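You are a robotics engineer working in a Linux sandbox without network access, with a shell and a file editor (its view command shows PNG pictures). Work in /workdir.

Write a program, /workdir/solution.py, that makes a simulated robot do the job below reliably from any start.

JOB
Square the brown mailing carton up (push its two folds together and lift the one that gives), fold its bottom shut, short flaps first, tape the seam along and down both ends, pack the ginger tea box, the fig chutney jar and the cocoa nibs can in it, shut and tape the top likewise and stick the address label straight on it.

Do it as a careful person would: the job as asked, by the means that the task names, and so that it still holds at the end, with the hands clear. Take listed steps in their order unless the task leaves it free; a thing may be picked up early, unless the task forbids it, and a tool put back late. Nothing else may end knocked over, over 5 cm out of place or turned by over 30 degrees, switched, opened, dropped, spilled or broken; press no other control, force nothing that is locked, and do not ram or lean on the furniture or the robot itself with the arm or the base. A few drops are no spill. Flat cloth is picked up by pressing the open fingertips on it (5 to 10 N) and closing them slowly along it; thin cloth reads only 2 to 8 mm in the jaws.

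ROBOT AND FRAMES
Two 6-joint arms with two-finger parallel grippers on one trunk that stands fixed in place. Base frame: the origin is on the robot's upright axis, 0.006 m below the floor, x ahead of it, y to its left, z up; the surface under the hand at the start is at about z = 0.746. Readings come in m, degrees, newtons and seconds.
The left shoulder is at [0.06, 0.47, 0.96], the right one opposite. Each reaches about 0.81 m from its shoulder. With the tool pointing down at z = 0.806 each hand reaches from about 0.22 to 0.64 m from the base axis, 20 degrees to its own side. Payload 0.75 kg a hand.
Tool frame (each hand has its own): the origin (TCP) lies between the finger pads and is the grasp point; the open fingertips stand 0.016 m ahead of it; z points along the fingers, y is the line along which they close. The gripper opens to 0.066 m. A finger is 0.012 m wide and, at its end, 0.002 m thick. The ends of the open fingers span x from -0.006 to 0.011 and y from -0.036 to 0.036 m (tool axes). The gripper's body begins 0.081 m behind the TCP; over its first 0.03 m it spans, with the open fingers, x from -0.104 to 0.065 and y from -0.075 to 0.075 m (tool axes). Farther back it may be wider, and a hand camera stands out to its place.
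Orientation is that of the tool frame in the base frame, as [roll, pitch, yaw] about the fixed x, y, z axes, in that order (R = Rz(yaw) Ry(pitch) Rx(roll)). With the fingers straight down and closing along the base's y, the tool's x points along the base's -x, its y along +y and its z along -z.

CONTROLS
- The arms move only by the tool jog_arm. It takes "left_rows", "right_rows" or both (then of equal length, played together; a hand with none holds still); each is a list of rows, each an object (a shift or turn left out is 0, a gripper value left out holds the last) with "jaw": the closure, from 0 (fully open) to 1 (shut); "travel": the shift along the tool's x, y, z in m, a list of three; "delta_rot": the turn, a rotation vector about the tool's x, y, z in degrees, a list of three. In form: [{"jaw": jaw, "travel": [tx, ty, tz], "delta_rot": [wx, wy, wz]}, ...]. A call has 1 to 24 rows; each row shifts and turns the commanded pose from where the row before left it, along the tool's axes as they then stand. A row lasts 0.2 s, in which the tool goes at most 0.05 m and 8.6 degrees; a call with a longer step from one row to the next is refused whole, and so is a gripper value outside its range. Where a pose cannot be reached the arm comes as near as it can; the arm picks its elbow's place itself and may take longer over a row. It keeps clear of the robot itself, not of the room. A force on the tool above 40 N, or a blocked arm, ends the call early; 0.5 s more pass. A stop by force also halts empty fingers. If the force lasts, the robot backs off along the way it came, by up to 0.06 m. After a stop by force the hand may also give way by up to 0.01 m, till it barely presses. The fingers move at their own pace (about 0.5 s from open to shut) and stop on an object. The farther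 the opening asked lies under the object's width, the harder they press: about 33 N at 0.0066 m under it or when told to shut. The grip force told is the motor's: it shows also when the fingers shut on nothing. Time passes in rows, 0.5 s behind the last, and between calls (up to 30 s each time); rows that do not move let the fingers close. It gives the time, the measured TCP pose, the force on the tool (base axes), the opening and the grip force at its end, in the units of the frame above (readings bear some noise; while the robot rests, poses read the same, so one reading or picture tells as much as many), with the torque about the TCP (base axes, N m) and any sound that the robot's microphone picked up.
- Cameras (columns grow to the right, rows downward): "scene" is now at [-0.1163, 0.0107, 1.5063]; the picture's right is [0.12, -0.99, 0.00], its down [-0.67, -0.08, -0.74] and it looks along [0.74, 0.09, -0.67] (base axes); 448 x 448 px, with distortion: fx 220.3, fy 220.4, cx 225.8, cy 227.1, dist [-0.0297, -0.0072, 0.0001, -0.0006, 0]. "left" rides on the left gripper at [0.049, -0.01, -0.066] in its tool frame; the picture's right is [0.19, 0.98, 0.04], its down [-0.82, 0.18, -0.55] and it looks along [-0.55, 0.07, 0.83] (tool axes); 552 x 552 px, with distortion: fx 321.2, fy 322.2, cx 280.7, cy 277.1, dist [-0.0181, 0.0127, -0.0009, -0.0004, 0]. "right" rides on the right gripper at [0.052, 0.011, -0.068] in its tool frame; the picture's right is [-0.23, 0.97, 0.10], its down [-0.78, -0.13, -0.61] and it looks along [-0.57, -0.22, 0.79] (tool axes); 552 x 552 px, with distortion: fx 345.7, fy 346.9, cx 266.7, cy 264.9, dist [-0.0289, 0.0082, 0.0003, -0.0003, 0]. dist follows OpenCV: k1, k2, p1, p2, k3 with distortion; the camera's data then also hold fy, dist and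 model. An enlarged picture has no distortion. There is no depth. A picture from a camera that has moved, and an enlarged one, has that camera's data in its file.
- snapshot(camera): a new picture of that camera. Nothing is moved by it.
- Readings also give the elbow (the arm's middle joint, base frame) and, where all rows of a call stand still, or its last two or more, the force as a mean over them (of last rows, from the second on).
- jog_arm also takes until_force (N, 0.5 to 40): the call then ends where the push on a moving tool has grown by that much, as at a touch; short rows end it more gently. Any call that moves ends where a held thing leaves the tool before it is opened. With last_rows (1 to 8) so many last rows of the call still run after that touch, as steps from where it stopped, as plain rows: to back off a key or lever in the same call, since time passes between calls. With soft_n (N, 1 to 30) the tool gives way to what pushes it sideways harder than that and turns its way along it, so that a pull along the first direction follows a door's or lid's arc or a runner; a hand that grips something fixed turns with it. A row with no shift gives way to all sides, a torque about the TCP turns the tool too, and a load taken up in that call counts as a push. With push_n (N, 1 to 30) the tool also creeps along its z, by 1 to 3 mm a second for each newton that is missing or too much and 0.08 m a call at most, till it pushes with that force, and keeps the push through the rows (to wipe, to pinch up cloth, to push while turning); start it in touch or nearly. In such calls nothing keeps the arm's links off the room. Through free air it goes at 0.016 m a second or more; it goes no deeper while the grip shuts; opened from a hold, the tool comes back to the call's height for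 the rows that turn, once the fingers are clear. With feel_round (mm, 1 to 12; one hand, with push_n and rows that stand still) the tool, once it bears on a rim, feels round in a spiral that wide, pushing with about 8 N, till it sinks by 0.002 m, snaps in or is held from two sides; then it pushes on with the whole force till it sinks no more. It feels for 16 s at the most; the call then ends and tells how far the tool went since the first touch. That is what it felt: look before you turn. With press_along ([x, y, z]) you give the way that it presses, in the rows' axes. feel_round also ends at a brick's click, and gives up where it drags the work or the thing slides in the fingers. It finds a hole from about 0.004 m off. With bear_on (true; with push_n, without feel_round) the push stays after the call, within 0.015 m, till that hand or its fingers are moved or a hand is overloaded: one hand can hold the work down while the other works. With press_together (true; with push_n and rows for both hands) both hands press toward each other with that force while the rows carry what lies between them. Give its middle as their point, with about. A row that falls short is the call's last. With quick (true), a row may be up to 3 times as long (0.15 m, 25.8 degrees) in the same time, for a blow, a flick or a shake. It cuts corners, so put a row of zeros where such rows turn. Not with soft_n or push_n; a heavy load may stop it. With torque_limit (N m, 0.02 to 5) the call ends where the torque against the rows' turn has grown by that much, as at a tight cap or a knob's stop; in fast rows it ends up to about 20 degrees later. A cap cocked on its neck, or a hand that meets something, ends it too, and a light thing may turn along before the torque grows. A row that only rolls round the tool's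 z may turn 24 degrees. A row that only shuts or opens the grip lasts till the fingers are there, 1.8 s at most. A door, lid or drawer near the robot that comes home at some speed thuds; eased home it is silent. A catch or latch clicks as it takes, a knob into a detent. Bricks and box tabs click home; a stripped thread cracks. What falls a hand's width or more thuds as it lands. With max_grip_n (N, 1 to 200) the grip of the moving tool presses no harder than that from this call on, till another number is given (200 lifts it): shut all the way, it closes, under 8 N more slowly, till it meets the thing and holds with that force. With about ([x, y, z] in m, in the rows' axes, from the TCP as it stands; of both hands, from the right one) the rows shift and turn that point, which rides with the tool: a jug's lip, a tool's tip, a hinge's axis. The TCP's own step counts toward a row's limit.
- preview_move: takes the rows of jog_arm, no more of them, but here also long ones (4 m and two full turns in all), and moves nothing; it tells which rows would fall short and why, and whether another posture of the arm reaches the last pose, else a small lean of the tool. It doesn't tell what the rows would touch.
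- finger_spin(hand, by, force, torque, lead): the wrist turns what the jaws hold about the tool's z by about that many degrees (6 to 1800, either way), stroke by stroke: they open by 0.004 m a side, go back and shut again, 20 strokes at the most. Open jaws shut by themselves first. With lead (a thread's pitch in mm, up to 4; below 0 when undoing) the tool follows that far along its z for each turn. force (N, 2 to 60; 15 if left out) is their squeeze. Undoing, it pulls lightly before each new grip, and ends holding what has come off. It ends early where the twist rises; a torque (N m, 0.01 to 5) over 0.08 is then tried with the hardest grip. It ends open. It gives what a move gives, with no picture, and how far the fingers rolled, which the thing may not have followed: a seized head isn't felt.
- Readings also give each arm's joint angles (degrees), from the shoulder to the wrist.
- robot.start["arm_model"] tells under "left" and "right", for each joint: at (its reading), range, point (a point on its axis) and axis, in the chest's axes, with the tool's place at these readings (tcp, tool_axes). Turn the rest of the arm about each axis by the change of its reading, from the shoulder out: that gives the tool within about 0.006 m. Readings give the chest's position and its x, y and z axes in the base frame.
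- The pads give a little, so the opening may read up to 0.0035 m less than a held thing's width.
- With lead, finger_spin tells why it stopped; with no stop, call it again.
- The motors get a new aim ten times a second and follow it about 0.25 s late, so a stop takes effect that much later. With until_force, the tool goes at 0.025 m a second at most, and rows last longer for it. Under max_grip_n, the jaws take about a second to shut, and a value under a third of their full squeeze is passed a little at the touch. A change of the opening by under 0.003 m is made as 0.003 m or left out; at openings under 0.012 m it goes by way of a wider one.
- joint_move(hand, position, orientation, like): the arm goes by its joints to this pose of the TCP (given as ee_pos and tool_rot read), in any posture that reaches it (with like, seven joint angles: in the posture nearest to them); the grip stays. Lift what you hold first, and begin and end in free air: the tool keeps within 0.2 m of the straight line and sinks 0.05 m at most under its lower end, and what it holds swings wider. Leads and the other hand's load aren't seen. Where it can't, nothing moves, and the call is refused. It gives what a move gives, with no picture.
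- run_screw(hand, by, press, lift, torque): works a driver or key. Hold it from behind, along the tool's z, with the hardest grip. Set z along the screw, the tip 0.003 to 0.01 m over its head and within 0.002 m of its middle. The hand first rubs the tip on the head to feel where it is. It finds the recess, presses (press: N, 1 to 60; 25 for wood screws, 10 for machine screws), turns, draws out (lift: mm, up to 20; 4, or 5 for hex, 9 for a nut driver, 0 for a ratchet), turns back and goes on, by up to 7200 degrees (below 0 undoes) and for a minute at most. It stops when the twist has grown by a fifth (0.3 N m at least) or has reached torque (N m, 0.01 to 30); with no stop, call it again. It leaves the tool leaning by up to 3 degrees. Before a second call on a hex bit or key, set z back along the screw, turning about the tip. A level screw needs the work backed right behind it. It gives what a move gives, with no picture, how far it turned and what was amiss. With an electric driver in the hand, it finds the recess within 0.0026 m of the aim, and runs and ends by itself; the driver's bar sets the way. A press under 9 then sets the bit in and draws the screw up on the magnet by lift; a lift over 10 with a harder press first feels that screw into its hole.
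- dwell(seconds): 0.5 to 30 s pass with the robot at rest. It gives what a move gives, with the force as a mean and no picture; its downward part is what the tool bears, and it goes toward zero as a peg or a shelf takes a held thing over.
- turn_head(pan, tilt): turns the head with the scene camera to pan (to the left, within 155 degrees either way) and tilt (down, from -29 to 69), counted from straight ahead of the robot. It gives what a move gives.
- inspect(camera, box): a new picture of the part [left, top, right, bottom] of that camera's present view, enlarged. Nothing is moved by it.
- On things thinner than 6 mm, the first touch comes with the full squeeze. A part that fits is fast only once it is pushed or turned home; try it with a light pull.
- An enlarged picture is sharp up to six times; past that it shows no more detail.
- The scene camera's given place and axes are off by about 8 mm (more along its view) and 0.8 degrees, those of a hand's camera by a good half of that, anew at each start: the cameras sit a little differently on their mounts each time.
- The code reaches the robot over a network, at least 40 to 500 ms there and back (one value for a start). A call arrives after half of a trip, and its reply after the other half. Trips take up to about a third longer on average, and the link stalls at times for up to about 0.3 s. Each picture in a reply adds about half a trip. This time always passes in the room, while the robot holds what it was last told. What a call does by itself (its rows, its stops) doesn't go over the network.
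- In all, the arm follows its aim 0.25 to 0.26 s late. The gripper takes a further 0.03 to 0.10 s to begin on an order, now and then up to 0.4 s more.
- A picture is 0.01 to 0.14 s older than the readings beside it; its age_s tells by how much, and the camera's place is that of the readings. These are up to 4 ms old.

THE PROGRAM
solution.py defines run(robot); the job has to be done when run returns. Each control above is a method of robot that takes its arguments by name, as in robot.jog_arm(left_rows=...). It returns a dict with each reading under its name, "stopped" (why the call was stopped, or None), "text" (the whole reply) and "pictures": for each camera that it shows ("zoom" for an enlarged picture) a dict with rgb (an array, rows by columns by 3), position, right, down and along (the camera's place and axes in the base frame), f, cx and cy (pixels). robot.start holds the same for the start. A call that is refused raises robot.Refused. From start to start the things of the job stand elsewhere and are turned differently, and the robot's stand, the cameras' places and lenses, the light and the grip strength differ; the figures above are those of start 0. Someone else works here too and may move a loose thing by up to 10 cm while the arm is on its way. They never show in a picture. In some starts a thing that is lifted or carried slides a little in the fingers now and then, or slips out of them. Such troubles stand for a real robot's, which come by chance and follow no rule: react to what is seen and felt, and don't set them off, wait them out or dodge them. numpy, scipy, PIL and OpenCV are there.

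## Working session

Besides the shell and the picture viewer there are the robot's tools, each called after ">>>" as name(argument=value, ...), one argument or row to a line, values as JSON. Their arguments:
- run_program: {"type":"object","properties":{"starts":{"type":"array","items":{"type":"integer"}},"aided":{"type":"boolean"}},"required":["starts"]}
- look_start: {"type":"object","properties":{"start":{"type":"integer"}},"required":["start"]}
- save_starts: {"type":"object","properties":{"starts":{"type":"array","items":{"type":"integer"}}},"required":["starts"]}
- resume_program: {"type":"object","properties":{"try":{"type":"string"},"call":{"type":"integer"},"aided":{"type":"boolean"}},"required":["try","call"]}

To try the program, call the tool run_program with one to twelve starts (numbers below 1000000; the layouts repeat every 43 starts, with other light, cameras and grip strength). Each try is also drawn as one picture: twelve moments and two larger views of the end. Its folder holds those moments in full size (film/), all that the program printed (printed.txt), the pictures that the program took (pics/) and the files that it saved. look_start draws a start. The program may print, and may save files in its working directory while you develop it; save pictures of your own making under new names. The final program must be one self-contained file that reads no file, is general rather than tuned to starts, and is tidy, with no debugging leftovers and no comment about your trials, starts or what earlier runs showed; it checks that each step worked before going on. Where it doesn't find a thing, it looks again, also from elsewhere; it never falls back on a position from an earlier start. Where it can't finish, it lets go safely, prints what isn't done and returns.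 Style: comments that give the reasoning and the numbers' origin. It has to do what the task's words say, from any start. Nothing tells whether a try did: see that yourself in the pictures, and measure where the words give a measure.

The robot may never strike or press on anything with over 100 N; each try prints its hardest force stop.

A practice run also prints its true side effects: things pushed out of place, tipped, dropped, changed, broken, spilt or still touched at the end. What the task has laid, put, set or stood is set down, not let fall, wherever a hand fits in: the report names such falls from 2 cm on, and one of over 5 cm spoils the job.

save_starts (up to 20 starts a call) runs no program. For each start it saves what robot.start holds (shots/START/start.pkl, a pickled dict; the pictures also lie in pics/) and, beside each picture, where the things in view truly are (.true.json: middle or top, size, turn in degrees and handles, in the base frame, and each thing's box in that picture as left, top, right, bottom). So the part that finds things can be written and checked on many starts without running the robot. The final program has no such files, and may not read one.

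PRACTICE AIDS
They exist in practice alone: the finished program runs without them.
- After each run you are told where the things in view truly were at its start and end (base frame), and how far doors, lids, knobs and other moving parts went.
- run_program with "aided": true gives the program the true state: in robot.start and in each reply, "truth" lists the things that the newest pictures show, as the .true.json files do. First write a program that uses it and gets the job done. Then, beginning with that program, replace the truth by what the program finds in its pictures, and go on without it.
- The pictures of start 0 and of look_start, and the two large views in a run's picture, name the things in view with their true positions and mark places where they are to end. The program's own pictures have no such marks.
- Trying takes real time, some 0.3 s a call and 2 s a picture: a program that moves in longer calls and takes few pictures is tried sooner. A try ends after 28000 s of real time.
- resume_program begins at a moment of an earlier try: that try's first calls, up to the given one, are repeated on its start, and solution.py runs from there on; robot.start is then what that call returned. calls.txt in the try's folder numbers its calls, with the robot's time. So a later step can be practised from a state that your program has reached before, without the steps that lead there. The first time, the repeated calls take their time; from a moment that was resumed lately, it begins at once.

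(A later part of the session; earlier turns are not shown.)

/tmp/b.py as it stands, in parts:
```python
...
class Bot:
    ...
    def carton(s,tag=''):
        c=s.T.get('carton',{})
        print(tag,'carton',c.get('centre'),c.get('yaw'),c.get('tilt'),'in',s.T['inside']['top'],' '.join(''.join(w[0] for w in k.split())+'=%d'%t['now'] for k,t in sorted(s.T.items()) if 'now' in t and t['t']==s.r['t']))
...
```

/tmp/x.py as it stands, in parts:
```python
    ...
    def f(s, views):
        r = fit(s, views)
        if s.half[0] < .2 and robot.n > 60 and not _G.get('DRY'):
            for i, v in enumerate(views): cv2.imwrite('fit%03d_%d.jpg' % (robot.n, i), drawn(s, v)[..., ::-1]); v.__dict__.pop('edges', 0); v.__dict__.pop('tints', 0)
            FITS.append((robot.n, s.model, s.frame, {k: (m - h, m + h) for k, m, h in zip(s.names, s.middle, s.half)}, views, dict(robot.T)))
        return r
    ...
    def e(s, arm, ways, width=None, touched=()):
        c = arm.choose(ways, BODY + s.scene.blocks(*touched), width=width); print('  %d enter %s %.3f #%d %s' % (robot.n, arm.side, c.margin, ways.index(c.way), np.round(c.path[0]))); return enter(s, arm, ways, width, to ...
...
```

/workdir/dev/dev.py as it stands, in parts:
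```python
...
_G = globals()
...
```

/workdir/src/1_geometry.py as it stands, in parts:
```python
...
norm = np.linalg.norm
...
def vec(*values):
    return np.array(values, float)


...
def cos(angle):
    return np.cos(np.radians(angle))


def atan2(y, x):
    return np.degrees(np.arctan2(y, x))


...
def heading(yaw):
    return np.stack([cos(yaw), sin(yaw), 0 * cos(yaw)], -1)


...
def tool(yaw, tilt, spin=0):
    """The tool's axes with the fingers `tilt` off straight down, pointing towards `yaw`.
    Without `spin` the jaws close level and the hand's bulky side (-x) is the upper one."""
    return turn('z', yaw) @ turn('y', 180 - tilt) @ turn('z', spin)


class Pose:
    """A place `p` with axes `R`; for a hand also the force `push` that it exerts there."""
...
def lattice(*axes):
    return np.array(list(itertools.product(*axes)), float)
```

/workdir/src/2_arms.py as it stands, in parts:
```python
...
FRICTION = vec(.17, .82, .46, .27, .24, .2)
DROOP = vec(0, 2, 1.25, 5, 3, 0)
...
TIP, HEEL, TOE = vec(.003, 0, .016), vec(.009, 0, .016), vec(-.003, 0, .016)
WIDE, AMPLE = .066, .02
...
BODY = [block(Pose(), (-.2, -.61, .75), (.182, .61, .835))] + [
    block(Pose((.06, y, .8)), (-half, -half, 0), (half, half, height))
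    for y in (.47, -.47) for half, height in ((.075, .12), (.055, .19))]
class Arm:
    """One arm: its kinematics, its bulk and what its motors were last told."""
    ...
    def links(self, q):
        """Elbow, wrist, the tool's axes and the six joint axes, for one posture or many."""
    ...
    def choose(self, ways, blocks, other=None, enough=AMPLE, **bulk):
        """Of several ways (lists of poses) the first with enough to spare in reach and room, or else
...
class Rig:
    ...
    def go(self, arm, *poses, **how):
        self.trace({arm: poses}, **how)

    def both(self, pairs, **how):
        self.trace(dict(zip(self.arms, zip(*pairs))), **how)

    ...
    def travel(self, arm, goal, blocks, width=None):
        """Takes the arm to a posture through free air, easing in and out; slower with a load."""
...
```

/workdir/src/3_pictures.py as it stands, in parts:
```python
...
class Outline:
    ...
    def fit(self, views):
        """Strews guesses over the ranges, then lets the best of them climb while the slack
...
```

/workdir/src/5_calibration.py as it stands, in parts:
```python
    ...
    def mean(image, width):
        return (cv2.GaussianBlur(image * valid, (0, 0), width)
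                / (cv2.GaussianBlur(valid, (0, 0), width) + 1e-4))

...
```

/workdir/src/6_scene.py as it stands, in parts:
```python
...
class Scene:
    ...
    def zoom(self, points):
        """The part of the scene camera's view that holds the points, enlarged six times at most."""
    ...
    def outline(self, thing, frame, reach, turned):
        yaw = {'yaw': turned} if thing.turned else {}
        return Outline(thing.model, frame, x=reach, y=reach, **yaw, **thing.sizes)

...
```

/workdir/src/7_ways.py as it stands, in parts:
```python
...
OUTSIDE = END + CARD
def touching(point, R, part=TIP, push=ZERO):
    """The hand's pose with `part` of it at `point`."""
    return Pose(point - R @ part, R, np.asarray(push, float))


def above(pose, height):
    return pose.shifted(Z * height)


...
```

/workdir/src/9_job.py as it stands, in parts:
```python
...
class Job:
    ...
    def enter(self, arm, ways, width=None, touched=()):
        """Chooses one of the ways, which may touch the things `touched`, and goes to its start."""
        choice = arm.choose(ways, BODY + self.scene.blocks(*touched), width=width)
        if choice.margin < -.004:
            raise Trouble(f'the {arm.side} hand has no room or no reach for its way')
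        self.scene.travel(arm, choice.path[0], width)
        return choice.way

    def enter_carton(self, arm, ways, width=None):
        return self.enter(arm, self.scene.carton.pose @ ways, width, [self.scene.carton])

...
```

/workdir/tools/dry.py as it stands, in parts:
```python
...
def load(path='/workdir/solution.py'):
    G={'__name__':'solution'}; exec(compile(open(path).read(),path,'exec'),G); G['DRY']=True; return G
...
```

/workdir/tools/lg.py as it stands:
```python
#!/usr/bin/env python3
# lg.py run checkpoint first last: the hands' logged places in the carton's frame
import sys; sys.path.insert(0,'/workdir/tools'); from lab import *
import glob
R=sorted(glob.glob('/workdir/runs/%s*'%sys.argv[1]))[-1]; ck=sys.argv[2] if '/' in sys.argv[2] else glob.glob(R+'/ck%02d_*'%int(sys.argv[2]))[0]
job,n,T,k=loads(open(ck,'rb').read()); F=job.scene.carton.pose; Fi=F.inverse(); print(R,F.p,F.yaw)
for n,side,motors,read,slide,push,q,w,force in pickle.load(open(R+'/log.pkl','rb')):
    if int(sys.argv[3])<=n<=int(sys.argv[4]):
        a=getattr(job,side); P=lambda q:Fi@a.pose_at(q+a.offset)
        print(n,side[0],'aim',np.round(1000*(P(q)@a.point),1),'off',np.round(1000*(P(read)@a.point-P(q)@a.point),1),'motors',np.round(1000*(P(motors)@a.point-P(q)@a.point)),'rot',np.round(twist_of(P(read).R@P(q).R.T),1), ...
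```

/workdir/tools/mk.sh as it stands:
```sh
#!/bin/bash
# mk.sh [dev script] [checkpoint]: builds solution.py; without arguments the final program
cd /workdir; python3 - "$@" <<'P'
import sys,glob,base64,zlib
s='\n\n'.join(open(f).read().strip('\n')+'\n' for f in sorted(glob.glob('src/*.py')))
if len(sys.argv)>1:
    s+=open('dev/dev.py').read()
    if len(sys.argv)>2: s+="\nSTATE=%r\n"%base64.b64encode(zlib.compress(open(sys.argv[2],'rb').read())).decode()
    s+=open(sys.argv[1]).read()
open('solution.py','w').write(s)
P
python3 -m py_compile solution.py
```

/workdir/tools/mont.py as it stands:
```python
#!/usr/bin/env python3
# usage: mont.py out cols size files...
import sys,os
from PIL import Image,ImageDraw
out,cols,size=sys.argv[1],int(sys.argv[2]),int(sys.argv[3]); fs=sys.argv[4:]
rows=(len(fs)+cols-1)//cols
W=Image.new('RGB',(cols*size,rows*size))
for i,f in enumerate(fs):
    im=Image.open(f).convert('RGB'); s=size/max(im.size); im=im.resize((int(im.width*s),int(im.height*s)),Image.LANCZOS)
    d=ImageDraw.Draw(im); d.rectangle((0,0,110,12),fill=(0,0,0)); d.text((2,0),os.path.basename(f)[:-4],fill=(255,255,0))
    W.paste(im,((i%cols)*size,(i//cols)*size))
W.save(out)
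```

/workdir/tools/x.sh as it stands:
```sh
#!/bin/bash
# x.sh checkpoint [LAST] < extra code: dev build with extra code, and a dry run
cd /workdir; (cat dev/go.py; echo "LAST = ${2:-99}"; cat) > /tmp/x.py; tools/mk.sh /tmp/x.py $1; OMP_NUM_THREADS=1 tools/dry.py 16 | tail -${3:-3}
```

```bash
cd /workdir && tools/x.sh runs/053_start16/ck02_93.pkl 0 3 <<'P'
def extra(self, robot):
    rig, scene, r = self.rig, self.scene, self.right
    rig.go(self.left, self.enter_carton(self.left, [[above(p, .09), p] for p in [touching((-.06, 0, .009), tool(0, 20), HEEL, -20 * Z)]], WIDE)[1], step=.01)
    P = scene.carton.pose @ vec(.15, 0, .012); a = atan2(*(P - r.shoulder.p)[1::-1]); t = heading(a + 90)
    for tilt, spin, w in [(0, 0, 0), (28, 0, 0), (-10, 0, 0), (-28, 0, 0), (-35, 0, 0), (0, 0, WIDE), (28, 0, WIDE), (-28, 0, WIDE), (35, 90, 0)]:
        R = tool(a + 90, tilt, spin); part = TIP if spin else HEEL if tilt > 0 else TOE
        def at(s, z=0): return touching(P + t * s + Z * z, R, part, -Z * (0 if z else 5))
        c = r.choose([[at(0, .05), at(0)]], BODY); scene.travel(r, c.path[0], w)
        F = []
        for ps in ([at(0, .01)], [at(0)], [at(.025)], [at(-.025)]):
            rig.go(r, *ps, step=.008); f = -np.array(robot.last['right_force']); F.append(np.round([f @ t, f[2], *1000 * (r.pose @ part - P) @ np.c_[t, Z]], 1).tolist())
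        rig.go(r, at(-.01), at(0, .05)); print(tilt, spin, w, F)
P
```

```text
-28 0 0.066 [[0.0, 0.0, -0.1, 3.1], [0.0, 0.0, 1.3, -10.3], [0.0, 0.0, 27.0, -9.4], [0.0, 0.0, -25.6, -0.2]]
35 90 0 [[0.0, 0.0, -0.5, 5.4], [0.0, 0.0, -1.3, -9.8], [0.0, 0.0, 25.3, -0.6], [0.0, 0.0, -27.3, -9.9]]
== dry 16: 56 calls, 0 pics, sim 110 s, cpu 0 s
```

>>> resume_program(
  try="053_start16",
  call=93,
  aided=true,
)

```text
start 16: the program ran to its end; ended at 377 s after 56 calls; force stops 0; side effects: parcel left is still touched; picture: runs/062_start16/film.png
truly, at the start (base frame, m): brown mailing carton middle [0.44, -0.133, 0.739], turned -101.0 degrees; ginger tea box middle [0.271, 0.129, 0.766], turned -34.0 degrees; brown mailing carton inside top [0.396, -0.124, 0.815], turned -101.0 degrees; fig chutney jar middle [0.41, 0.119, 0.77], turned -80.0 degrees; cocoa nibs can middle [0.339, 0.207, 0.77], turned -114.0 degrees; address label middle [0.537, 0.135, 0.812], turned -70.0 degrees; brown mailing carton front bottom flap middle [0.352, -0.116, 0.739], turned to 0.0 degrees (shut 90.0, open 0.0); brown mailing carton back bottom flap middle [0.324, -0.263, 0.748], turned to 0.0 degrees (shut 90.0, open 0.0); brown mailing carton back wall middle [0.412, -0.28, 0.748], turned to 178.0 degrees (shut 90.0, open 0.0); brown mailing carton left bottom flap middle [0.363, -0.082, 0.745], turned to 0.0 degrees (shut 90.0, open 0.0); brown mailing carton left wall middle [0.446, -0.098, 0.745], turned to 2.0 degrees (shut 90.0, open 0.0); brown mailing carton front top flap middle [0.527, -0.149, 0.739], turned to 0.0 degrees (shut 90.0, open 0.0); brown mailing carton back top flap middle [0.499, -0.296, 0.748], turned to 0.0 degrees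 (shut 90.0, open 0.0); brown mailing carton left top flap middle [0.53, -0.114, 0.745], turned to 0.0 degrees (shut 90.0, open 0.0); label feeder middle [0.561, 0.144, 0.774], turned -70.0 degrees; carton leaflet middle [0.695, -0.222, 0.87], turned -92.0 degrees
truly, at the end (base frame, m): brown mailing carton middle [0.419, -0.111, 0.739], turned -78.0 degrees; ginger tea box middle [0.455, 0.241, 0.766], turned 60.0 degrees; brown mailing carton inside top [0.376, -0.12, 0.815], turned -78.0 degrees; fig chutney jar middle [0.234, 0.183, 0.77], turned 86.0 degrees; cocoa nibs can middle [0.339, 0.207, 0.77], turned -114.0 degrees; address label middle [0.537, 0.135, 0.812], turned -70.0 degrees; brown mailing carton left wall middle [0.412, -0.077, 0.745], turned to 2.1 degrees (shut 90.0, open 0.0); brown mailing carton back wall middle [0.451, -0.258, 0.748], turned to 178.0 degrees (shut 90.0, open 0.0); brown mailing carton left bottom flap middle [0.329, -0.095, 0.745], turned to 0.0 degrees (shut 90.0, open 0.0); brown mailing carton back bottom flap middle [0.364, -0.276, 0.747], turned to 0.5 degrees (shut 90.0, open 0.0); brown mailing carton left top flap middle [0.495, -0.059, 0.745], turned to 0.0 degrees (shut 90.0, open 0.0); brown mailing carton front bottom flap middle [0.332, -0.13, 0.739], turned to 0.0 degrees (shut 90.0, open 0.0); brown mailing carton back top flap middle [0.538, -0.239, 0.748], turned to 0.0 degrees (shut 90.0, open 0.0); brown mailing carton front top flap middle [0.506, -0.092, 0.739], turned to 0.0 degrees (shut 90.0, open 0.0); label feeder middle [0.561, 0.144, 0.774], turned -70.0 degrees; carton leaflet middle [0.695, -0.222, 0.87], turned -92.0 degrees
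truly, parts that move: brown mailing carton front bottom flap turns from 90 (shut) to 0 (open) degrees: 0 at the start, 0 to 0 on the way, 0 at the end; brown mailing carton back bottom flap turns from 90 (shut) to 0 (open) degrees: 0 at the start, 0 to 0.5 on the way, 0.5 at the end; brown mailing carton back wall turns from 90 (shut) to 0 (open) degrees: 178 at the start, 178 to 178 on the way, 178 at the end; brown mailing carton left bottom flap turns from 90 (shut) to 0 (open) degrees: 0 at the start, 0 to 0 on the way, 0 at the end; brown mailing carton left wall turns from 90 (shut) to 0 (open) degrees: 2 at the start, 2 to 2.1 on the way, 2.1 at the end; brown mailing carton front top flap turns from 90 (shut) to 0 (open) degrees: 0 at the start, 0 to 0 on the way, 0 at the end; brown mailing carton back top flap turns from 90 (shut) to 0 (open) degrees: 0 at the start, 0 to 0 on the way, 0 at the end; brown mailing carton left top flap turns from 90 (shut) to 0 (open) degrees: 0 at the start, 0 to 0 on the way, 0 at the end
  93 enter left 0.020 #0 [-53.  48.  55. -11.  59.  34.]
0 0 0 [[0.2, -4.3, 0.1, 10.5], [0.9, -14.9, -0.2, 0.1], [10.5, -15.6, 9.6, 0.4], [-9.7, -11.7, -12.2, 0.6]]
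28 0 0 [[0.5, -4.2, -1.2, 9.7], [0.8, -11.6, -1.8, 0.3], [8.1, -1.7, 15.4, 0.5], [-11.1, -12.6, -14.8, 0.2]]
-10 0 0 [[0.7, -4.0, -0.3, 10.8], [-1.0, -16.0, -0.7, 0.1], [9.1, -9.9, 12.7, 0.2], [-0.1, 0.5, -24.4, 0.9]]
-28 0 0 [[1.4, -4.6, -0.6, 10.1], [1.6, -14.1, -1.1, 0.4], [9.3, -8.8, 15.4, 0.7], [-9.5, -2.7, -16.0, 0.8]]
-35 0 0 [[2.8, -4.6, 0.3, 9.6], [0.4, -10.2, 2.0, -0.2], [10.9, -11.0, 15.5, 0.8], [-9.1, -3.0, -14.6, 0.3]]
0 0 0.066 [[0.5, -3.7, 0.7, 9.8], [1.3, -15.9, 0.6, 0.8], [7.8, -11.6, 12.6, 0.7], [-7.7, -11.0, -15.0, 0.6]]
28 0 0.066 [[0.2, -4.1, -1.4, 10.5], [1.0, -14.5, -1.2, 0.6], [9.0, -3.4, 13.2, 1.3], [-10.8, -11.5, -14.6, 0.7]]
-28 0 0.066 [[-0.5, -4.6, -1.0, 10.0], [1.1, -13.2, -1.0, 0.0], [10.3, -10.1, 14.7, 0.6], [-8.2, -2.2, -17.0, 0.9]]
35 90 0 [[-3.9, -5.2, -1.5, 11.1], [-3.4, -12.0, -2.0, 1.3], [7.4, 0.5, 14.6, 1.2], [-10.5, -11.2, -16.3, 1.5]]
```

```bash
cd /workdir && for f in $(grep -l "^rolled" runs/*/printed.txt); do echo $f; cut -c1-200 $f | head -16; done; tools/lg.py 059 runs/056_start16/ck03_105.pkl 108 147 | grep -v "push \[0. 0. 0.\]" | cut -c1-170
```

```text
runs/018_start16/printed.txt
enter left 12 [-38.3732  45.5958  58.0694 -57.2243  59.9022  85.8419]
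   TXT stops so far: 1, the hardest at 48 N
enter right 26 [  -0.7582    5.0293  126.0532   67.3345   60.8756 -121.8849]
   TXT stops so far: 1, the hardest at 48 N
   TXT stops so far: 1, the hardest at 48 N
   TXT stops so far: 1, the hardest at 48 N
grip carton [0.434, -0.157, 0.754] -101.0 8 in [0.392, -0.138, 0.83] bbf=0 bw=113 fbf=0 ftf=1 lbf=0 ltf=0 lw=66 rbf=1 rtf=0 rw=66
 l t 65.0 err [-1.8 -2.2  2.9] rot [ 0.1 -0.4 -0.1] F [-10.8, 13.5, 5.2] w 0.0659
 r t 65.0 err [-2.   1.9 -1.3] rot [0.2 0.6 0.1] F [-10.1, -4.3, 4.7] w 0.0659
   TXT stops so far: 1, the hardest at 48 N
   TXT stops so far: 1, the hardest at 48 N
rolled carton [0.422, -0.148, 0.739] -102.0 1 in [0.378, -0.138, 0.815] bbf=0 btf=0 bw=116 fbf=1 lbf=0 ltf=0 lw=63 rbf=1 rtf=0 rw=63
 l t 72.3 err [-7.4 -5.  -1.3] rot [-0.3  0.1 -0.9] F [9.1, -8.1, -6.8] w 0.0659
 r t 72.3 err [-0.7  2.7  1.3] rot [ 0.2 -0.5  0.6] F [6.2, -4.2, -8.7] w 0.0659
   TXT stops so far: 1, the hardest at 48 N
down carton [0.434, -0.089, 0.741] -103.0 1 in [0.391, -0.081, 0.818] bbf=0 btf=0 bw=145 fbf=1 lbf=0 ltf=0 lw=34 rbf=1 rtf=0 rw=34
runs/019_start16/printed.txt
enter left 4 [ -34.827    48.5012   68.4768 -101.3286   68.8988  119.0946]
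enter right 14 [ -7.5646  16.8825 130.1514 -87.1167 -88.1314  32.9191]
grip carton [0.435, -0.169, 0.739] -101.0 0 in [0.387, -0.159, 0.815] bbf=0 btf=0 bw=92 fbf=0 ftf=1 lbf=0 ltf=0 lw=87 rbf=1 rtf=0 rw=87
 l t 62.1 err [-0.2  0.1  2.6] rot [-0.1 -0.1  0. ] F [-11.9, 21.6, 7.9] w 0.0659
 r t 62.1 err [ 1.2 -3.1 -1.4] rot [ 0.1  0.2 -0.5] F [-10.1, -11.9, 6.1] w 0.0659
rolled carton [0.298, -0.184, 0.906] -101.0 90 in [0.373, -0.198, 0.952] bbf=0 btf=0 bw=91 fbf=0 lbf=0 ltf=0 lw=88 rbf=1 rtf=0 rw=88
 l t 69.2 err [2.3 1.6 0.6] rot [-0.1 -0.4 -0.1] F [-7.2, 14.4, 3.1] w 0.0659
 r t 69.2 err [ 1.1 -0.4 -0.9] rot [-0.   0.1 -0.4] F [-9.7, -5.7, 5.8] w 0.0659
down carton [0.298, -0.183, 0.863] -101.0 90 in [0.374, -0.198, 0.908] bbf=0 btf=0 bw=91 fbf=0 lbf=0 ltf=0 lw=88 rbf=1 rtf=0 rw=88
 l t 71.8 err [3.3 2.4 6.5] rot [-0.6 -0.1  0.1] F [-9.8, 13.6, 7.8] w 0.0655
 r t 71.8 err [ 1.7 -0.6  2.1] rot [ 0.3 -0.6 -0.4] F [-8.9, -4.8, 10.1] w 0.0651
free carton [0.297, -0.183, 0.863] -101.0 90 in [0.373, -0.198, 0.908] bbf=0 btf=0 bw=91 fbf=0 lbf=0 ltf=0 lw=88 rbf=1 rtf=0 rw=88
 l t 75.9 err [ 2.7 -0.  -6.9] rot [0.2 0.3 0.2] F [0.2, 1.2, -5.5] w 0.0659
 r t 75.9 err [-0.1 -1.2  0.8] rot [0.1 0.2 0.1] F [-1.8, 2.0, -7.0] w 0.0659
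CK stood 37
/workdir/runs/059_start16 [ 0.4133 -0.1242  0.7373] -82.57929342117382
109 l aim [-116.7    0.    94.7] off [ 1.  -2.1  2.6] motors [11. -4. 14.] rot [ 0.1 -0.4 -0.5] push [ 6. -0.  0.] felt [17.5  7.2 -4.8]
109 r aim [117.8  -0.   95.4] off [ 0.3 -2.4 -0.2] motors [-10.  -2.   6.] rot [-0.4  0.1  0.3] push [-6.  0.  0.] felt [-7.4  6.6 -3.3]
110 l aim [-116.7    0.   124.7] off [ 0.7 -3.7 -3. ] motors [ 8. -5. 25.] rot [-0.2 -0.1 -0.3] push [ 6. -0.  0.] felt [-2.6 -7.6  7. ]
110 r aim [117.8  -0.  125.4] off [-0.2 -4.  -1.5] motors [-9.  2. 19.] rot [-0.7 -0.   0.7] push [-6.  0.  0.] felt [-5.5  3.   6.7]
118 l aim [-116.7    0.    94.7] off [ 7.7 -7.8 10. ] motors [14. -8. 18.] rot [ 0.4 -1.3 -1.3] push [10. -0.  0.] felt [ 9.6  6.1 -4.8]
118 r aim [117.8  -0.   95.4] off [-9.3 -7.2  1.7] motors [-15.  -5.   7.] rot [-0.8  1.   1.2] push [-10.   0.   0.] felt [-4.   2.3 -1.6]
119 l aim [-116.7    0.   124.7] off [  5.8 -10.7   3.8] motors [12. -9. 28.] rot [-0.2 -0.8 -1.4] push [10. -0.  0.] felt [-4.9 -6.2  7.3]
119 r aim [117.8  -0.  125.4] off [-10.4  -8.9  -0.7] motors [-15.  -1.  21.] rot [-1.1  1.1  1.8] push [-10.   0.   0.] felt [-1.7  2.1  6.5]
127 l aim [-116.7    0.    94.7] off [ 13.1 -13.4  13.7] motors [ 19. -13.  23.] rot [ 0.3 -2.2 -1.9] push [15. -0.  0.] felt [ 9.1  5.5 -4.7]
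127 r aim [117.8  -0.   95.4] off [-16.6 -11.2   1.2] motors [-22.  -9.   9.] rot [-1.6  1.5  2.3] push [-15.   0.   0.] felt [-1.8 -0.3 -0.7]
128 l aim [-116.7    0.   124.7] off [ 12.6 -15.9   8.1] motors [ 16. -15.  32.] rot [-0.  -1.9 -2.2] push [15. -0.  0.] felt [-5.8 -5.8  6.4]
128 r aim [117.8  -0.  125.4] off [-17.1 -11.4   2.4] motors [-21.  -5.  23.] rot [-1.4  1.6  2.9] push [-15.   0.   0.] felt [-1.3  1.6  7.2]
136 l aim [-115.5    0.    94.2] off [ 3.2 -3.4  8.4] motors [10. -2. 14.] rot [ 0.3 -1.2 -0.4] push [ 6. -0.  0.] felt [ 9.8  5.7 -5.5]
136 r aim [116.4  -0.   94.6] off [-4.  -3.8 -0.2] motors [-9. -2.  9.] rot [-0.4  0.3  0.8] push [-6.  0.  0.] felt [-2.2 -5.8  2. ]
137 l aim [-115.5    0.   124.2] off [ 1.4 -6.5 -3.2] motors [ 7. -5. 24.] rot [-0.1 -0.  -0.4] push [ 6. -0.  0.] felt [-5.4 -7.8  9.2]
137 r aim [116.4   0.  124.6] off [-4.7 -6.1 -2.2] motors [-8. -3. 15.] rot [-0.6  0.3  1.3] push [-6.  0.  0.] felt [-2.6 -9.3  7. ]
145 l aim [-115.5    0.    94.2] off [ 5.9 -5.2  9.1] motors [13. -6. 17.] rot [ 0.3 -1.3 -0.7] push [10. -0.  0.] felt [10.2  5.5 -4.1]
145 r aim [116.4  -0.   94.6] off [-7.6 -7.1  2.6] motors [-13.  -5.  11.] rot [-0.4  0.9  1.3] push [-10.   0.   0.] felt [-3.4 -4.2  0.8]
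146 l aim [-115.5    0.   124.2] off [ 5.1 -8.5 -0.5] motors [10. -9. 27.] rot [ 0.1 -0.5 -1. ] push [10. -0.  0.] felt [-5.6 -7.6  9.1]
146 r aim [116.4   0.  124.6] off [-8.1 -9.3 -2. ] motors [-13.  -6.  17.] rot [-1.1  0.8  2. ] push [-10.   0.   0.] felt [-1.9 -7.5  6.8]
```

```bash
cd /workdir && tools/mont.py /tmp/m.png 3 448 $(ls runs/059_start16/pics/*zoom.png | tail -12 | awk 'NR%2')
```

```text
(no output)
```

View /tmp/m.png

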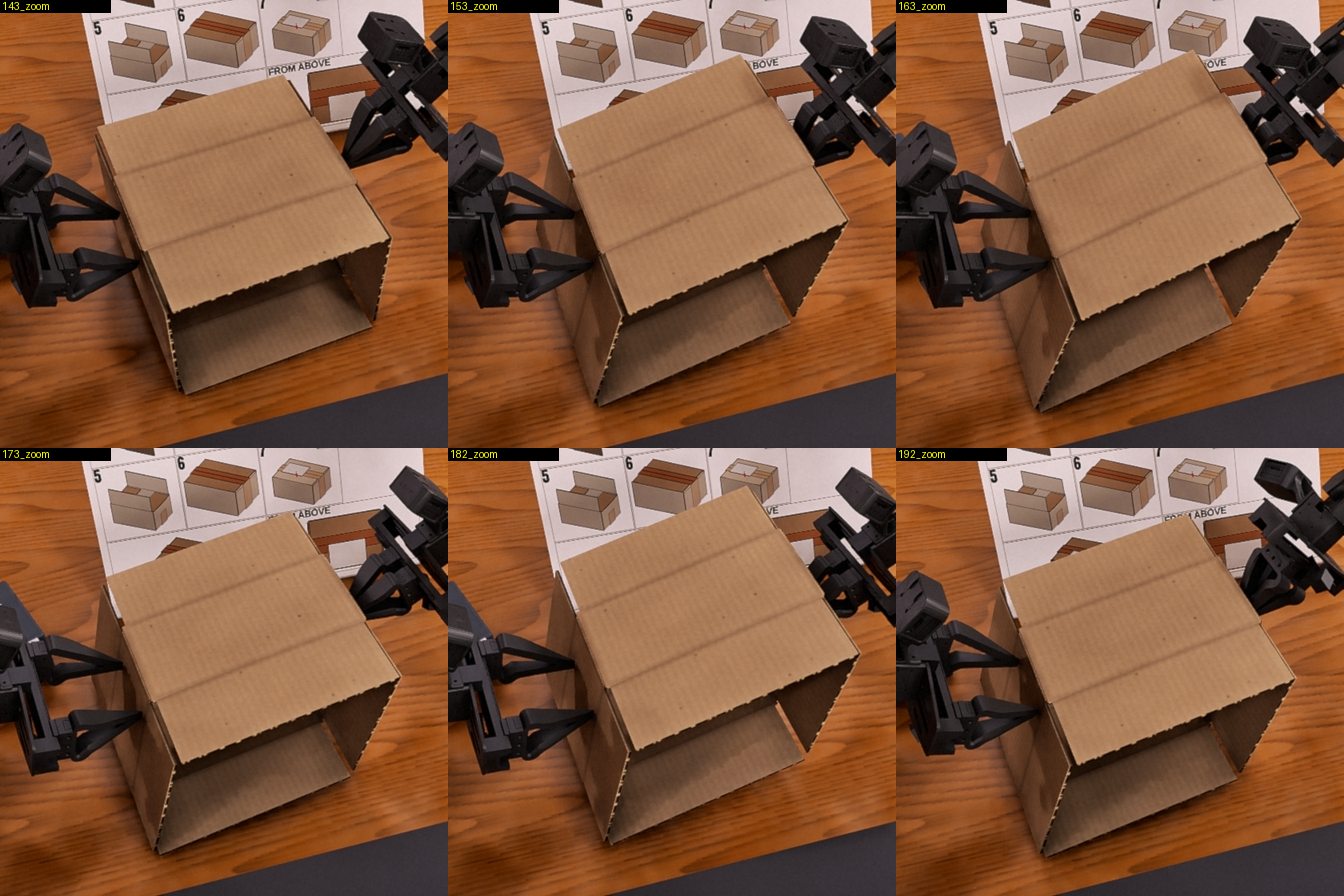

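```bash
cd /workdir && tools/x.sh runs/056_start16/ck03_105.pkl 0 40 <<'P' | grep -v "enter.* 0.0[12]"
def extra(self, robot):
    rig, scene = self.rig, self.scene
    for tl, tr, sp, w in [(88,88,0,WIDE),(88,88,0,0),(82,82,0,0),(75,88,0,0),(88,75,0,0),(88,65,180,0),(88,60,90,0),(88,50,0,WIDE),(88,50,0,0),(62,88,0,0)]:
        F = scene.carton.pose @ Pose((.117 * cos(scene.carton.seen.skew), 0, .117)); f = 5
        def pair(z, gap): return F @ [touching(-s * (OUTSIDE + gap) * X + Z * z, R, part, s * X * (0 if gap else f)) for s, R, part in ((1, tool(0, tl), TOE), (-1, tool(180, tr, sp), {0: TOE, 90: TIP, 180: HEEL}[sp]))]
        pairs = [pair(.09, .03), pair(0, .02), pair(0, 0), pair(.02, 0)]
        try:
            for k, (a, ww) in enumerate(zip(rig.arms, (WIDE, w))): self.enter(a, [[p[k] for p in pairs]], ww, [scene.carton])
        except Trouble as e: print(e); continue
        rig.both(pairs[1:2]); rig.both(pairs[2:3], step=.005); rig.both(pairs[3:], step=.01)
        scene.zoom(F @ lattice((-.17, .17), (-.1, .1), (-.05, .07)))
        print(robot.n, tl, tr, sp, w, [round(1000 * robot.T[k + ' wall']['centre'][2] - 816) for k in ('left', 'right')], robot.T['left wall']['now']); rig.both(pairs[2::-1], step=.01)
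        if not _G.get('DRY'): o = scene.outline(scene.carton, scene.carton.pose, .05, 10); scene.carton.seen = o.fit([scene.zoom(o.extent)])
P
```

```text
111 88 88 0 0.066 [-71, 0] 2.0
118 88 88 0 0 [-71, 0] 2.0
125 82 82 0 0 [-71, 0] 2.0
132 75 88 0 0 [-71, 0] 2.0
139 88 75 0 0 [-71, 0] 2.0
147 88 65 180 0 [-71, 0] 2.0
154 88 60 90 0 [-71, 0] 2.0
161 88 50 0 0.066 [-71, 0] 2.0
168 88 50 0 0 [-71, 0] 2.0
175 62 88 0 0 [-71, 0] 2.0
== dry 16: 71 calls, 10 pics, sim 136 s, cpu 1 s
```

>>> resume_program(
  try="056_start16",
  call=105,
  aided=true,
)

```text
start 16: the program ran to its end; ended at 449 s after 81 calls; force stops 0; side effects: none; picture: runs/063_start16/film.png
truly, at the start (base frame, m): brown mailing carton middle [0.44, -0.133, 0.739], turned -101.0 degrees; ginger tea box middle [0.271, 0.129, 0.766], turned -34.0 degrees; brown mailing carton inside top [0.396, -0.124, 0.815], turned -101.0 degrees; fig chutney jar middle [0.41, 0.119, 0.77], turned -80.0 degrees; cocoa nibs can middle [0.339, 0.207, 0.77], turned -114.0 degrees; address label middle [0.537, 0.135, 0.812], turned -70.0 degrees; brown mailing carton front bottom flap middle [0.352, -0.116, 0.739], turned to 0.0 degrees (shut 90.0, open 0.0); brown mailing carton back bottom flap middle [0.324, -0.263, 0.748], turned to 0.0 degrees (shut 90.0, open 0.0); brown mailing carton back wall middle [0.412, -0.28, 0.748], turned to 178.0 degrees (shut 90.0, open 0.0); brown mailing carton left bottom flap middle [0.363, -0.082, 0.745], turned to 0.0 degrees (shut 90.0, open 0.0); brown mailing carton left wall middle [0.446, -0.098, 0.745], turned to 2.0 degrees (shut 90.0, open 0.0); brown mailing carton front top flap middle [0.527, -0.149, 0.739], turned to 0.0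 degrees (shut 90.0, open 0.0); brown mailing carton back top flap middle [0.499, -0.296, 0.748], turned to 0.0 degrees (shut 90.0, open 0.0); brown mailing carton left top flap middle [0.53, -0.114, 0.745], turned to 0.0 degrees (shut 90.0, open 0.0); label feeder middle [0.561, 0.144, 0.774], turned -70.0 degrees; carton leaflet middle [0.695, -0.222, 0.87], turned -92.0 degrees
truly, at the end (base frame, m): brown mailing carton middle [0.426, -0.118, 0.739], turned -87.0 degrees; ginger tea box middle [0.455, 0.241, 0.766], turned 60.0 degrees; fig chutney jar middle [0.234, 0.183, 0.77], turned 86.0 degrees; cocoa nibs can middle [0.339, 0.207, 0.77], turned -114.0 degrees; address label middle [0.537, 0.135, 0.812], turned -70.0 degrees; brown mailing carton left wall middle [0.421, -0.024, 0.814], turned to 76.2 degrees (shut 90.0, open 0.0); brown mailing carton right wall middle [0.432, -0.248, 0.813], turned to 76.2 degrees (shut 90.0, open 0.0); brown mailing carton left bottom flap middle [0.336, -0.029, 0.814], turned to 0.1 degrees (shut 90.0, open 0.0); brown mailing carton back wall middle [0.428, -0.154, 0.888], turned to 103.8 degrees (shut 90.0, open 0.0); brown mailing carton right top flap middle [0.517, -0.243, 0.813], turned to 0.0 degrees (shut 90.0, open 0.0); brown mailing carton right bottom flap middle [0.348, -0.252, 0.813], turned to -0.0 degrees (shut 90.0, open 0.0); brown mailing carton left top flap middle [0.506, -0.02, 0.814], turned to -0.0 degrees (shut 90.0, open 0.0); brown mailing carton back top flap middle [0.516, -0.149, 0.888], turned to 0.1 degrees (shut 90.0, open 0.0); brown mailing carton back bottom flap middle [0.339, -0.158, 0.888], turned to 0.0 degrees (shut 90.0, open 0.0); brown mailing carton front bottom flap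 middle [0.337, -0.123, 0.739], turned to 1.1 degrees (shut 90.0, open 0.0); label feeder middle [0.561, 0.144, 0.774], turned -70.0 degrees
truly, parts that move: brown mailing carton front bottom flap turns from 90 (shut) to 0 (open) degrees: 0 at the start, 0 to 1.3 on the way, 1.1 at the end; brown mailing carton back bottom flap turns from 90 (shut) to 0 (open) degrees: 0 at the start, 0 to 0 on the way, 0 at the end; brown mailing carton back wall turns from 90 (shut) to 0 (open) degrees: 178 at the start, 87.9 to 178 on the way, 103.8 at the end; brown mailing carton left bottom flap turns from 90 (shut) to 0 (open) degrees: 0 at the start, 0 to 0.1 on the way, 0.1 at the end; brown mailing carton left wall turns from 90 (shut) to 0 (open) degrees: 2 at the start, 2 to 92.1 on the way, 76.2 at the end; brown mailing carton front top flap turns from 90 (shut) to 0 (open) degrees: 0 at the start, 0 to 0.3 on the way, 0.3 at the end; brown mailing carton back top flap turns from 90 (shut) to 0 (open) degrees: 0 at the start, 0 to 0.1 on the way, 0.1 at the end; brown mailing carton left top flap turns from 90 (shut) to 0 (open) degrees: 0 at the start, 0 to 0 on the way, -0 at the end
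  105 enter left 0.011 #0 [ -37.   31.  112. -127.   63.  151.]
  106 enter right 0.020 #0 [  -2.   32.  109.   82.   95. -142.]
111 88 88 0 0.066 [9, 18] 86.1
  113 enter left 0.011 #0 [ -37.   31.  111. -126.   63.  151.]
  114 enter right 0.020 #0 [  -2.   32.  109.   82.   94. -142.]
119 88 88 0 0 [10, 17] 86.2
  121 enter left 0.020 #0 [ -37.   28.  110. -120.   56.  145.]
  122 enter right 0.020 #0 [  -2.   29.  109.   79.   90. -139.]
127 82 82 0 0 [7, 19] 81.8
  129 enter left 0.020 #0 [ -36.   26.  108. -110.   50.  135.]
  130 enter right 0.020 #0 [  -2.   32.  110.   83.   93. -142.]
135 75 88 0 0 [5, 16] 78.8
  137 enter left 0.015 #0 [ -34.   33.  107. -120.   65.  146.]
  138 enter right 0.020 #0 [  -1.   24.  111.   76.   83. -135.]
143 88 75 0 0 [6, 12] 85.2
  145 enter left 0.017 #0 [ -34.   34.  105. -118.   65.  145.]
  146 enter right 0.020 #0 [  0.  20. 111.  69.  76.  51.]
152 88 65 180 0 [10, 0] 91.4
  154 enter left 0.018 #0 [ -35.   34.  104. -119.   64.  144.]
  155 enter right 0.020 #0 [  1.  16. 111.  64.  74. -34.]
160 88 60 90 0 [9, 0] 92.1
  162 enter left 0.019 #0 [ -36.   35.  102. -119.   63.  144.]
  163 enter right 0.020 #0 [   2.   13.  109.   55.   71. -116.]
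168 88 50 0 0.066 [7, 0] 90.4
  170 enter left 0.019 #0 [ -36.   35.  102. -120.   63.  144.]
  171 enter right 0.020 #0 [   2.   14.  107.   54.   72. -116.]
176 88 50 0 0 [8, 0] 90.8
  178 enter left 0.020 #0 [-38.  27.  94. -82.  41. 107.]
  179 enter right 0.020 #0 [  -5.   32.  110.   82.   94. -142.]
184 62 88 0 0 [0, 16] 83.0
```

```bash
cd /workdir && tools/lg.py 063 runs/056_start16/ck03_105.pkl 108 190 | grep -v "push \[0. 0. 0.\]" | sed 's/aim.*off/off/; s/push.*felt/felt/' | awk 'NR>1 && (NR-2)%4>=2'
```

```text
110 l off [-0.7 -3.  -7. ] motors [ 6. -5. 22.] rot [-0.4  0.3 -0.2] felt [-1.9 -6.2 10.3]
110 r off [-1.2 -1.8 -3.1] motors [-6. -1. 14.] rot [-0.4  0.2  0.4] felt [-5.2 -9.8  9.6]
118 l off [-1.  -2.6 -4.7] motors [ 6. -5. 22.] rot [-0.2  0.7 -0.1] felt [-2.6 -8.6  9.7]
118 r off [-1.6 -2.3 -4.2] motors [-6. -1. 14.] rot [-0.5 -0.1  0.1] felt [-4.8 -9.1  9.9]
126 l off [ 0.5 -2.3 -5.4] motors [ 6. -5. 22.] rot [-0.3  0.2 -0. ] felt [-3.3 -7.8 10. ]
126 r off [-1.2 -2.3 -4.2] motors [-6. -3. 14.] rot [-0.8  0.1  0.6] felt [-3.7 -8.2  8.1]
134 l off [-0.2 -4.4 -7.6] motors [ 6. -5. 23.] rot [-0.4  0.6 -0.2] felt [ 0.4 -4.5  8.7]
134 r off [-1.8 -0.3 -3.9] motors [-6. -1. 14.] rot [-0.6 -0.1  0.3] felt [-5.5 -9.5  9.4]
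142 l off [-0.  -1.7 -8.5] motors [ 6. -5. 22.] rot [-0.1  0.7  0.1] felt [-0.8 -7.4 10.8]
142 r off [-0.5 -0.8 -2.6] motors [-7. -3. 14.] rot [-0.6  0.2  0.6] felt [-4.8 -8.5  8.2]
151 l off [-0.6 -2.5 -6.8] motors [ 6. -5. 22.] rot [ 0.1  0.5 -0.3] felt [-1.8 -8.7 10.4]
151 r off [-1.1 -1.  -2.1] motors [-7. -3. 15.] rot [-0.3  0.2  0.2] felt [ -5.7 -10.6   7.1]
159 l off [-1.1 -4.1 -6.4] motors [ 6. -5. 22.] rot [-0.3  0.6 -0.3] felt [-2.2 -7.2 10.4]
159 r off [-0.6 -2.1 -3.1] motors [-7.  2. 18.] rot [-0.9  0.1  0.4] felt [-4.7  3.1  8.1]
167 l off [-1.6 -2.3 -9.1] motors [ 6. -6. 23.] rot [-0.4  0.8 -0.3] felt [-2.8 -7.5 10.5]
167 r off [-1.2 -1.5 -3.3] motors [-8.  3. 18.] rot [-0.9  0.1  0. ] felt [-3.5  2.8  7.7]
175 l off [-0.3 -3.4 -7.3] motors [ 6. -6. 23.] rot [-0.4  0.7 -0.3] felt [-3.  -8.4 10.1]
175 r off [-0.  -2.4 -2.8] motors [-8.  3. 18.] rot [-0.9  0.2  0.3] felt [-4.4  3.5  8. ]
183 l off [ 0.8 -2.8 -3.3] motors [11. -3. 32.] rot [-0.2  0.3 -0.3] felt [ 2.8 -0.7  7.1]
183 r off [-0.5 -0.8 -4.6] motors [-6. -0. 14.] rot [-0.8  0.3  0.1] felt [-4.2 -9.   9.1]
```

```bash
cd /workdir && cat > study/lagfit.py <<'P'
import sys; sys.path.insert(0,'/workdir/tools'); from lab import *
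import glob
D=[]
for f in sys.argv[1:]:
  for n,side,motors,read,slide,push,q,w,force in pickle.load(open(f,'rb')):
    if norm(push)==0 and w==0 and n>2:
        a=Arm(side); elbow,wrist,R,axes=a.links(read)
        lever=(np.outer([1.6,1.6,0,0,0,0],elbow-a.shoulder.p)+np.outer([1.2,1.2,1.2,0,0,0],wrist-elbow)+R@Z*.05)
        D.append((side=='left',motors-read,slide,np.cross(axes,lever)@Z))
L=np.array([d[0] for d in D]); E,S,G=[np.array([d[k] for d in D]) for k in (1,2,3)]
for side in (1,0):
  for j in range(6):
    m=(L==side)&(abs(S[:,j])>.95); e,s,g=E[m,j],S[m,j],G[m,j]; r0=e-DROOP[j]*g-FRICTION[j]*s; ok=abs(r0)<1.2
    A=np.c_[s,s*abs(g),g][ok]; c=np.linalg.lstsq(A,e[ok],rcond=1e-4)[0]
    print(side,j+1,ok.sum(),'now %.3f'%np.sqrt((r0[ok]**2).mean()),'fit %.3f'%(e[ok]-A@c).std(),c.round(2),'g',g.min().round(2),g.max().round(2))
P
python3 study/lagfit.py runs/05[3-9]*/log.pkl runs/06*/log.pkl
```

```text
1 1 82 now 0.174 fit 0.167 [0.2 0.  0. ] g 0.0 0.0
1 2 82 now 0.335 fit 0.152 [0.19 1.47 1.85] g -0.79 -0.25
1 3 81 now 0.391 fit 0.221 [ 0.41 -0.17  2.41] g -0.37 -0.2
1 4 79 now 0.355 fit 0.336 [ 0.37 -7.63 -0.84] g -0.03 0.02
1 5 83 now 0.288 fit 0.262 [ 0.31 -1.92  4.53] g -0.05 0.05
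1 6 82 now 0.445 fit 0.403 [0.27 0.   0.  ] g -0.0 0.0
0 1 136 now 0.167 fit 0.152 [0.21 0.   0.  ] g 0.0 0.0
0 2 144 now 0.364 fit 0.165 [0.35 1.3  2.4 ] g -0.78 -0.23
0 3 132 now 0.249 fit 0.245 [0.43 0.26 1.19] g -0.36 -0.1
0 4 125 now 0.329 fit 0.264 [ 0.11  2.73 11.85] g -0.02 0.04
0 5 143 now 0.239 fit 0.221 [0.25 2.86 3.12] g -0.04 0.04
0 6 137 now 0.294 fit 0.285 [0.15 0.   0.  ] g -0.0 0.0
```

```bash
cd /workdir && ls runs/*/log.pkl | tr '\n' ' '; cat > study/lagfit2.py <<'P'
import sys; sys.path.insert(0,'/workdir/tools'); from lab import *
import glob,collections
S=collections.defaultdict(list)
for f in glob.glob('/workdir/runs/*/log.pkl'):
  for e in pickle.load(open(f,'rb')):
    n,side,motors,read,slide,push,q,w=e[:8]
    if norm(push)==0 and w==0 and n>2:
        a=Arm(side); elbow,wrist,R,axes=a.links(read)
        lever=(np.outer([1.6,1.6,0,0,0,0],elbow-a.shoulder.p)+np.outer([1.2,1.2,1.2,0,0,0],wrist-elbow)+R@Z*.05)
        if abs(motors-read).max()<4: S[f.split('start')[1][:-8],side].append((motors-read,slide,np.cross(axes,lever)@Z))
for k,D in sorted(S.items()):
    E,SL,G=map(np.array,zip(*D)); F=FRICTION+0*G; F[:,1]=.25+1.4*abs(G[:,1]); r=E-DROOP*G-F*SL
    c=np.array([np.linalg.lstsq(np.c_[1+0*SL[:,j],SL[:,j]],r[:,j],rcond=None)[0] for j in range(6)])
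    print(k[0],k[1][0],len(D),'const',c[:,0].round(2),'fric',c[:,1].round(2),'sd',r.std(0).round(2)[:3])
P
python3 study/lagfit2.py
```

```text
runs/053_start16/log.pkl runs/054_start16/log.pkl runs/055_start16/log.pkl runs/056_start16/log.pkl runs/057_start16/log.pkl runs/058_start16/log.pkl runs/059_start16/log.pkl runs/060_start16/log.pkl runs/061_start16/log.pkl runs/062_start16/log.pkl runs/063_start16/log.pkl 16 l 84 const [ 0.04  0.15 -0.3   0.11  0.14 -0.22] fric [ 0.03 -0.08 -0.07 -0.04  0.02  0.03] sd [0.17 0.62 0.33]
16 r 147 const [ 0.06 -0.2   0.02  0.02 -0.04  0.09] fric [ 0.01  0.05  0.03 -0.16  0.07 -0.11] sd [0.15 0.22 0.25]
```

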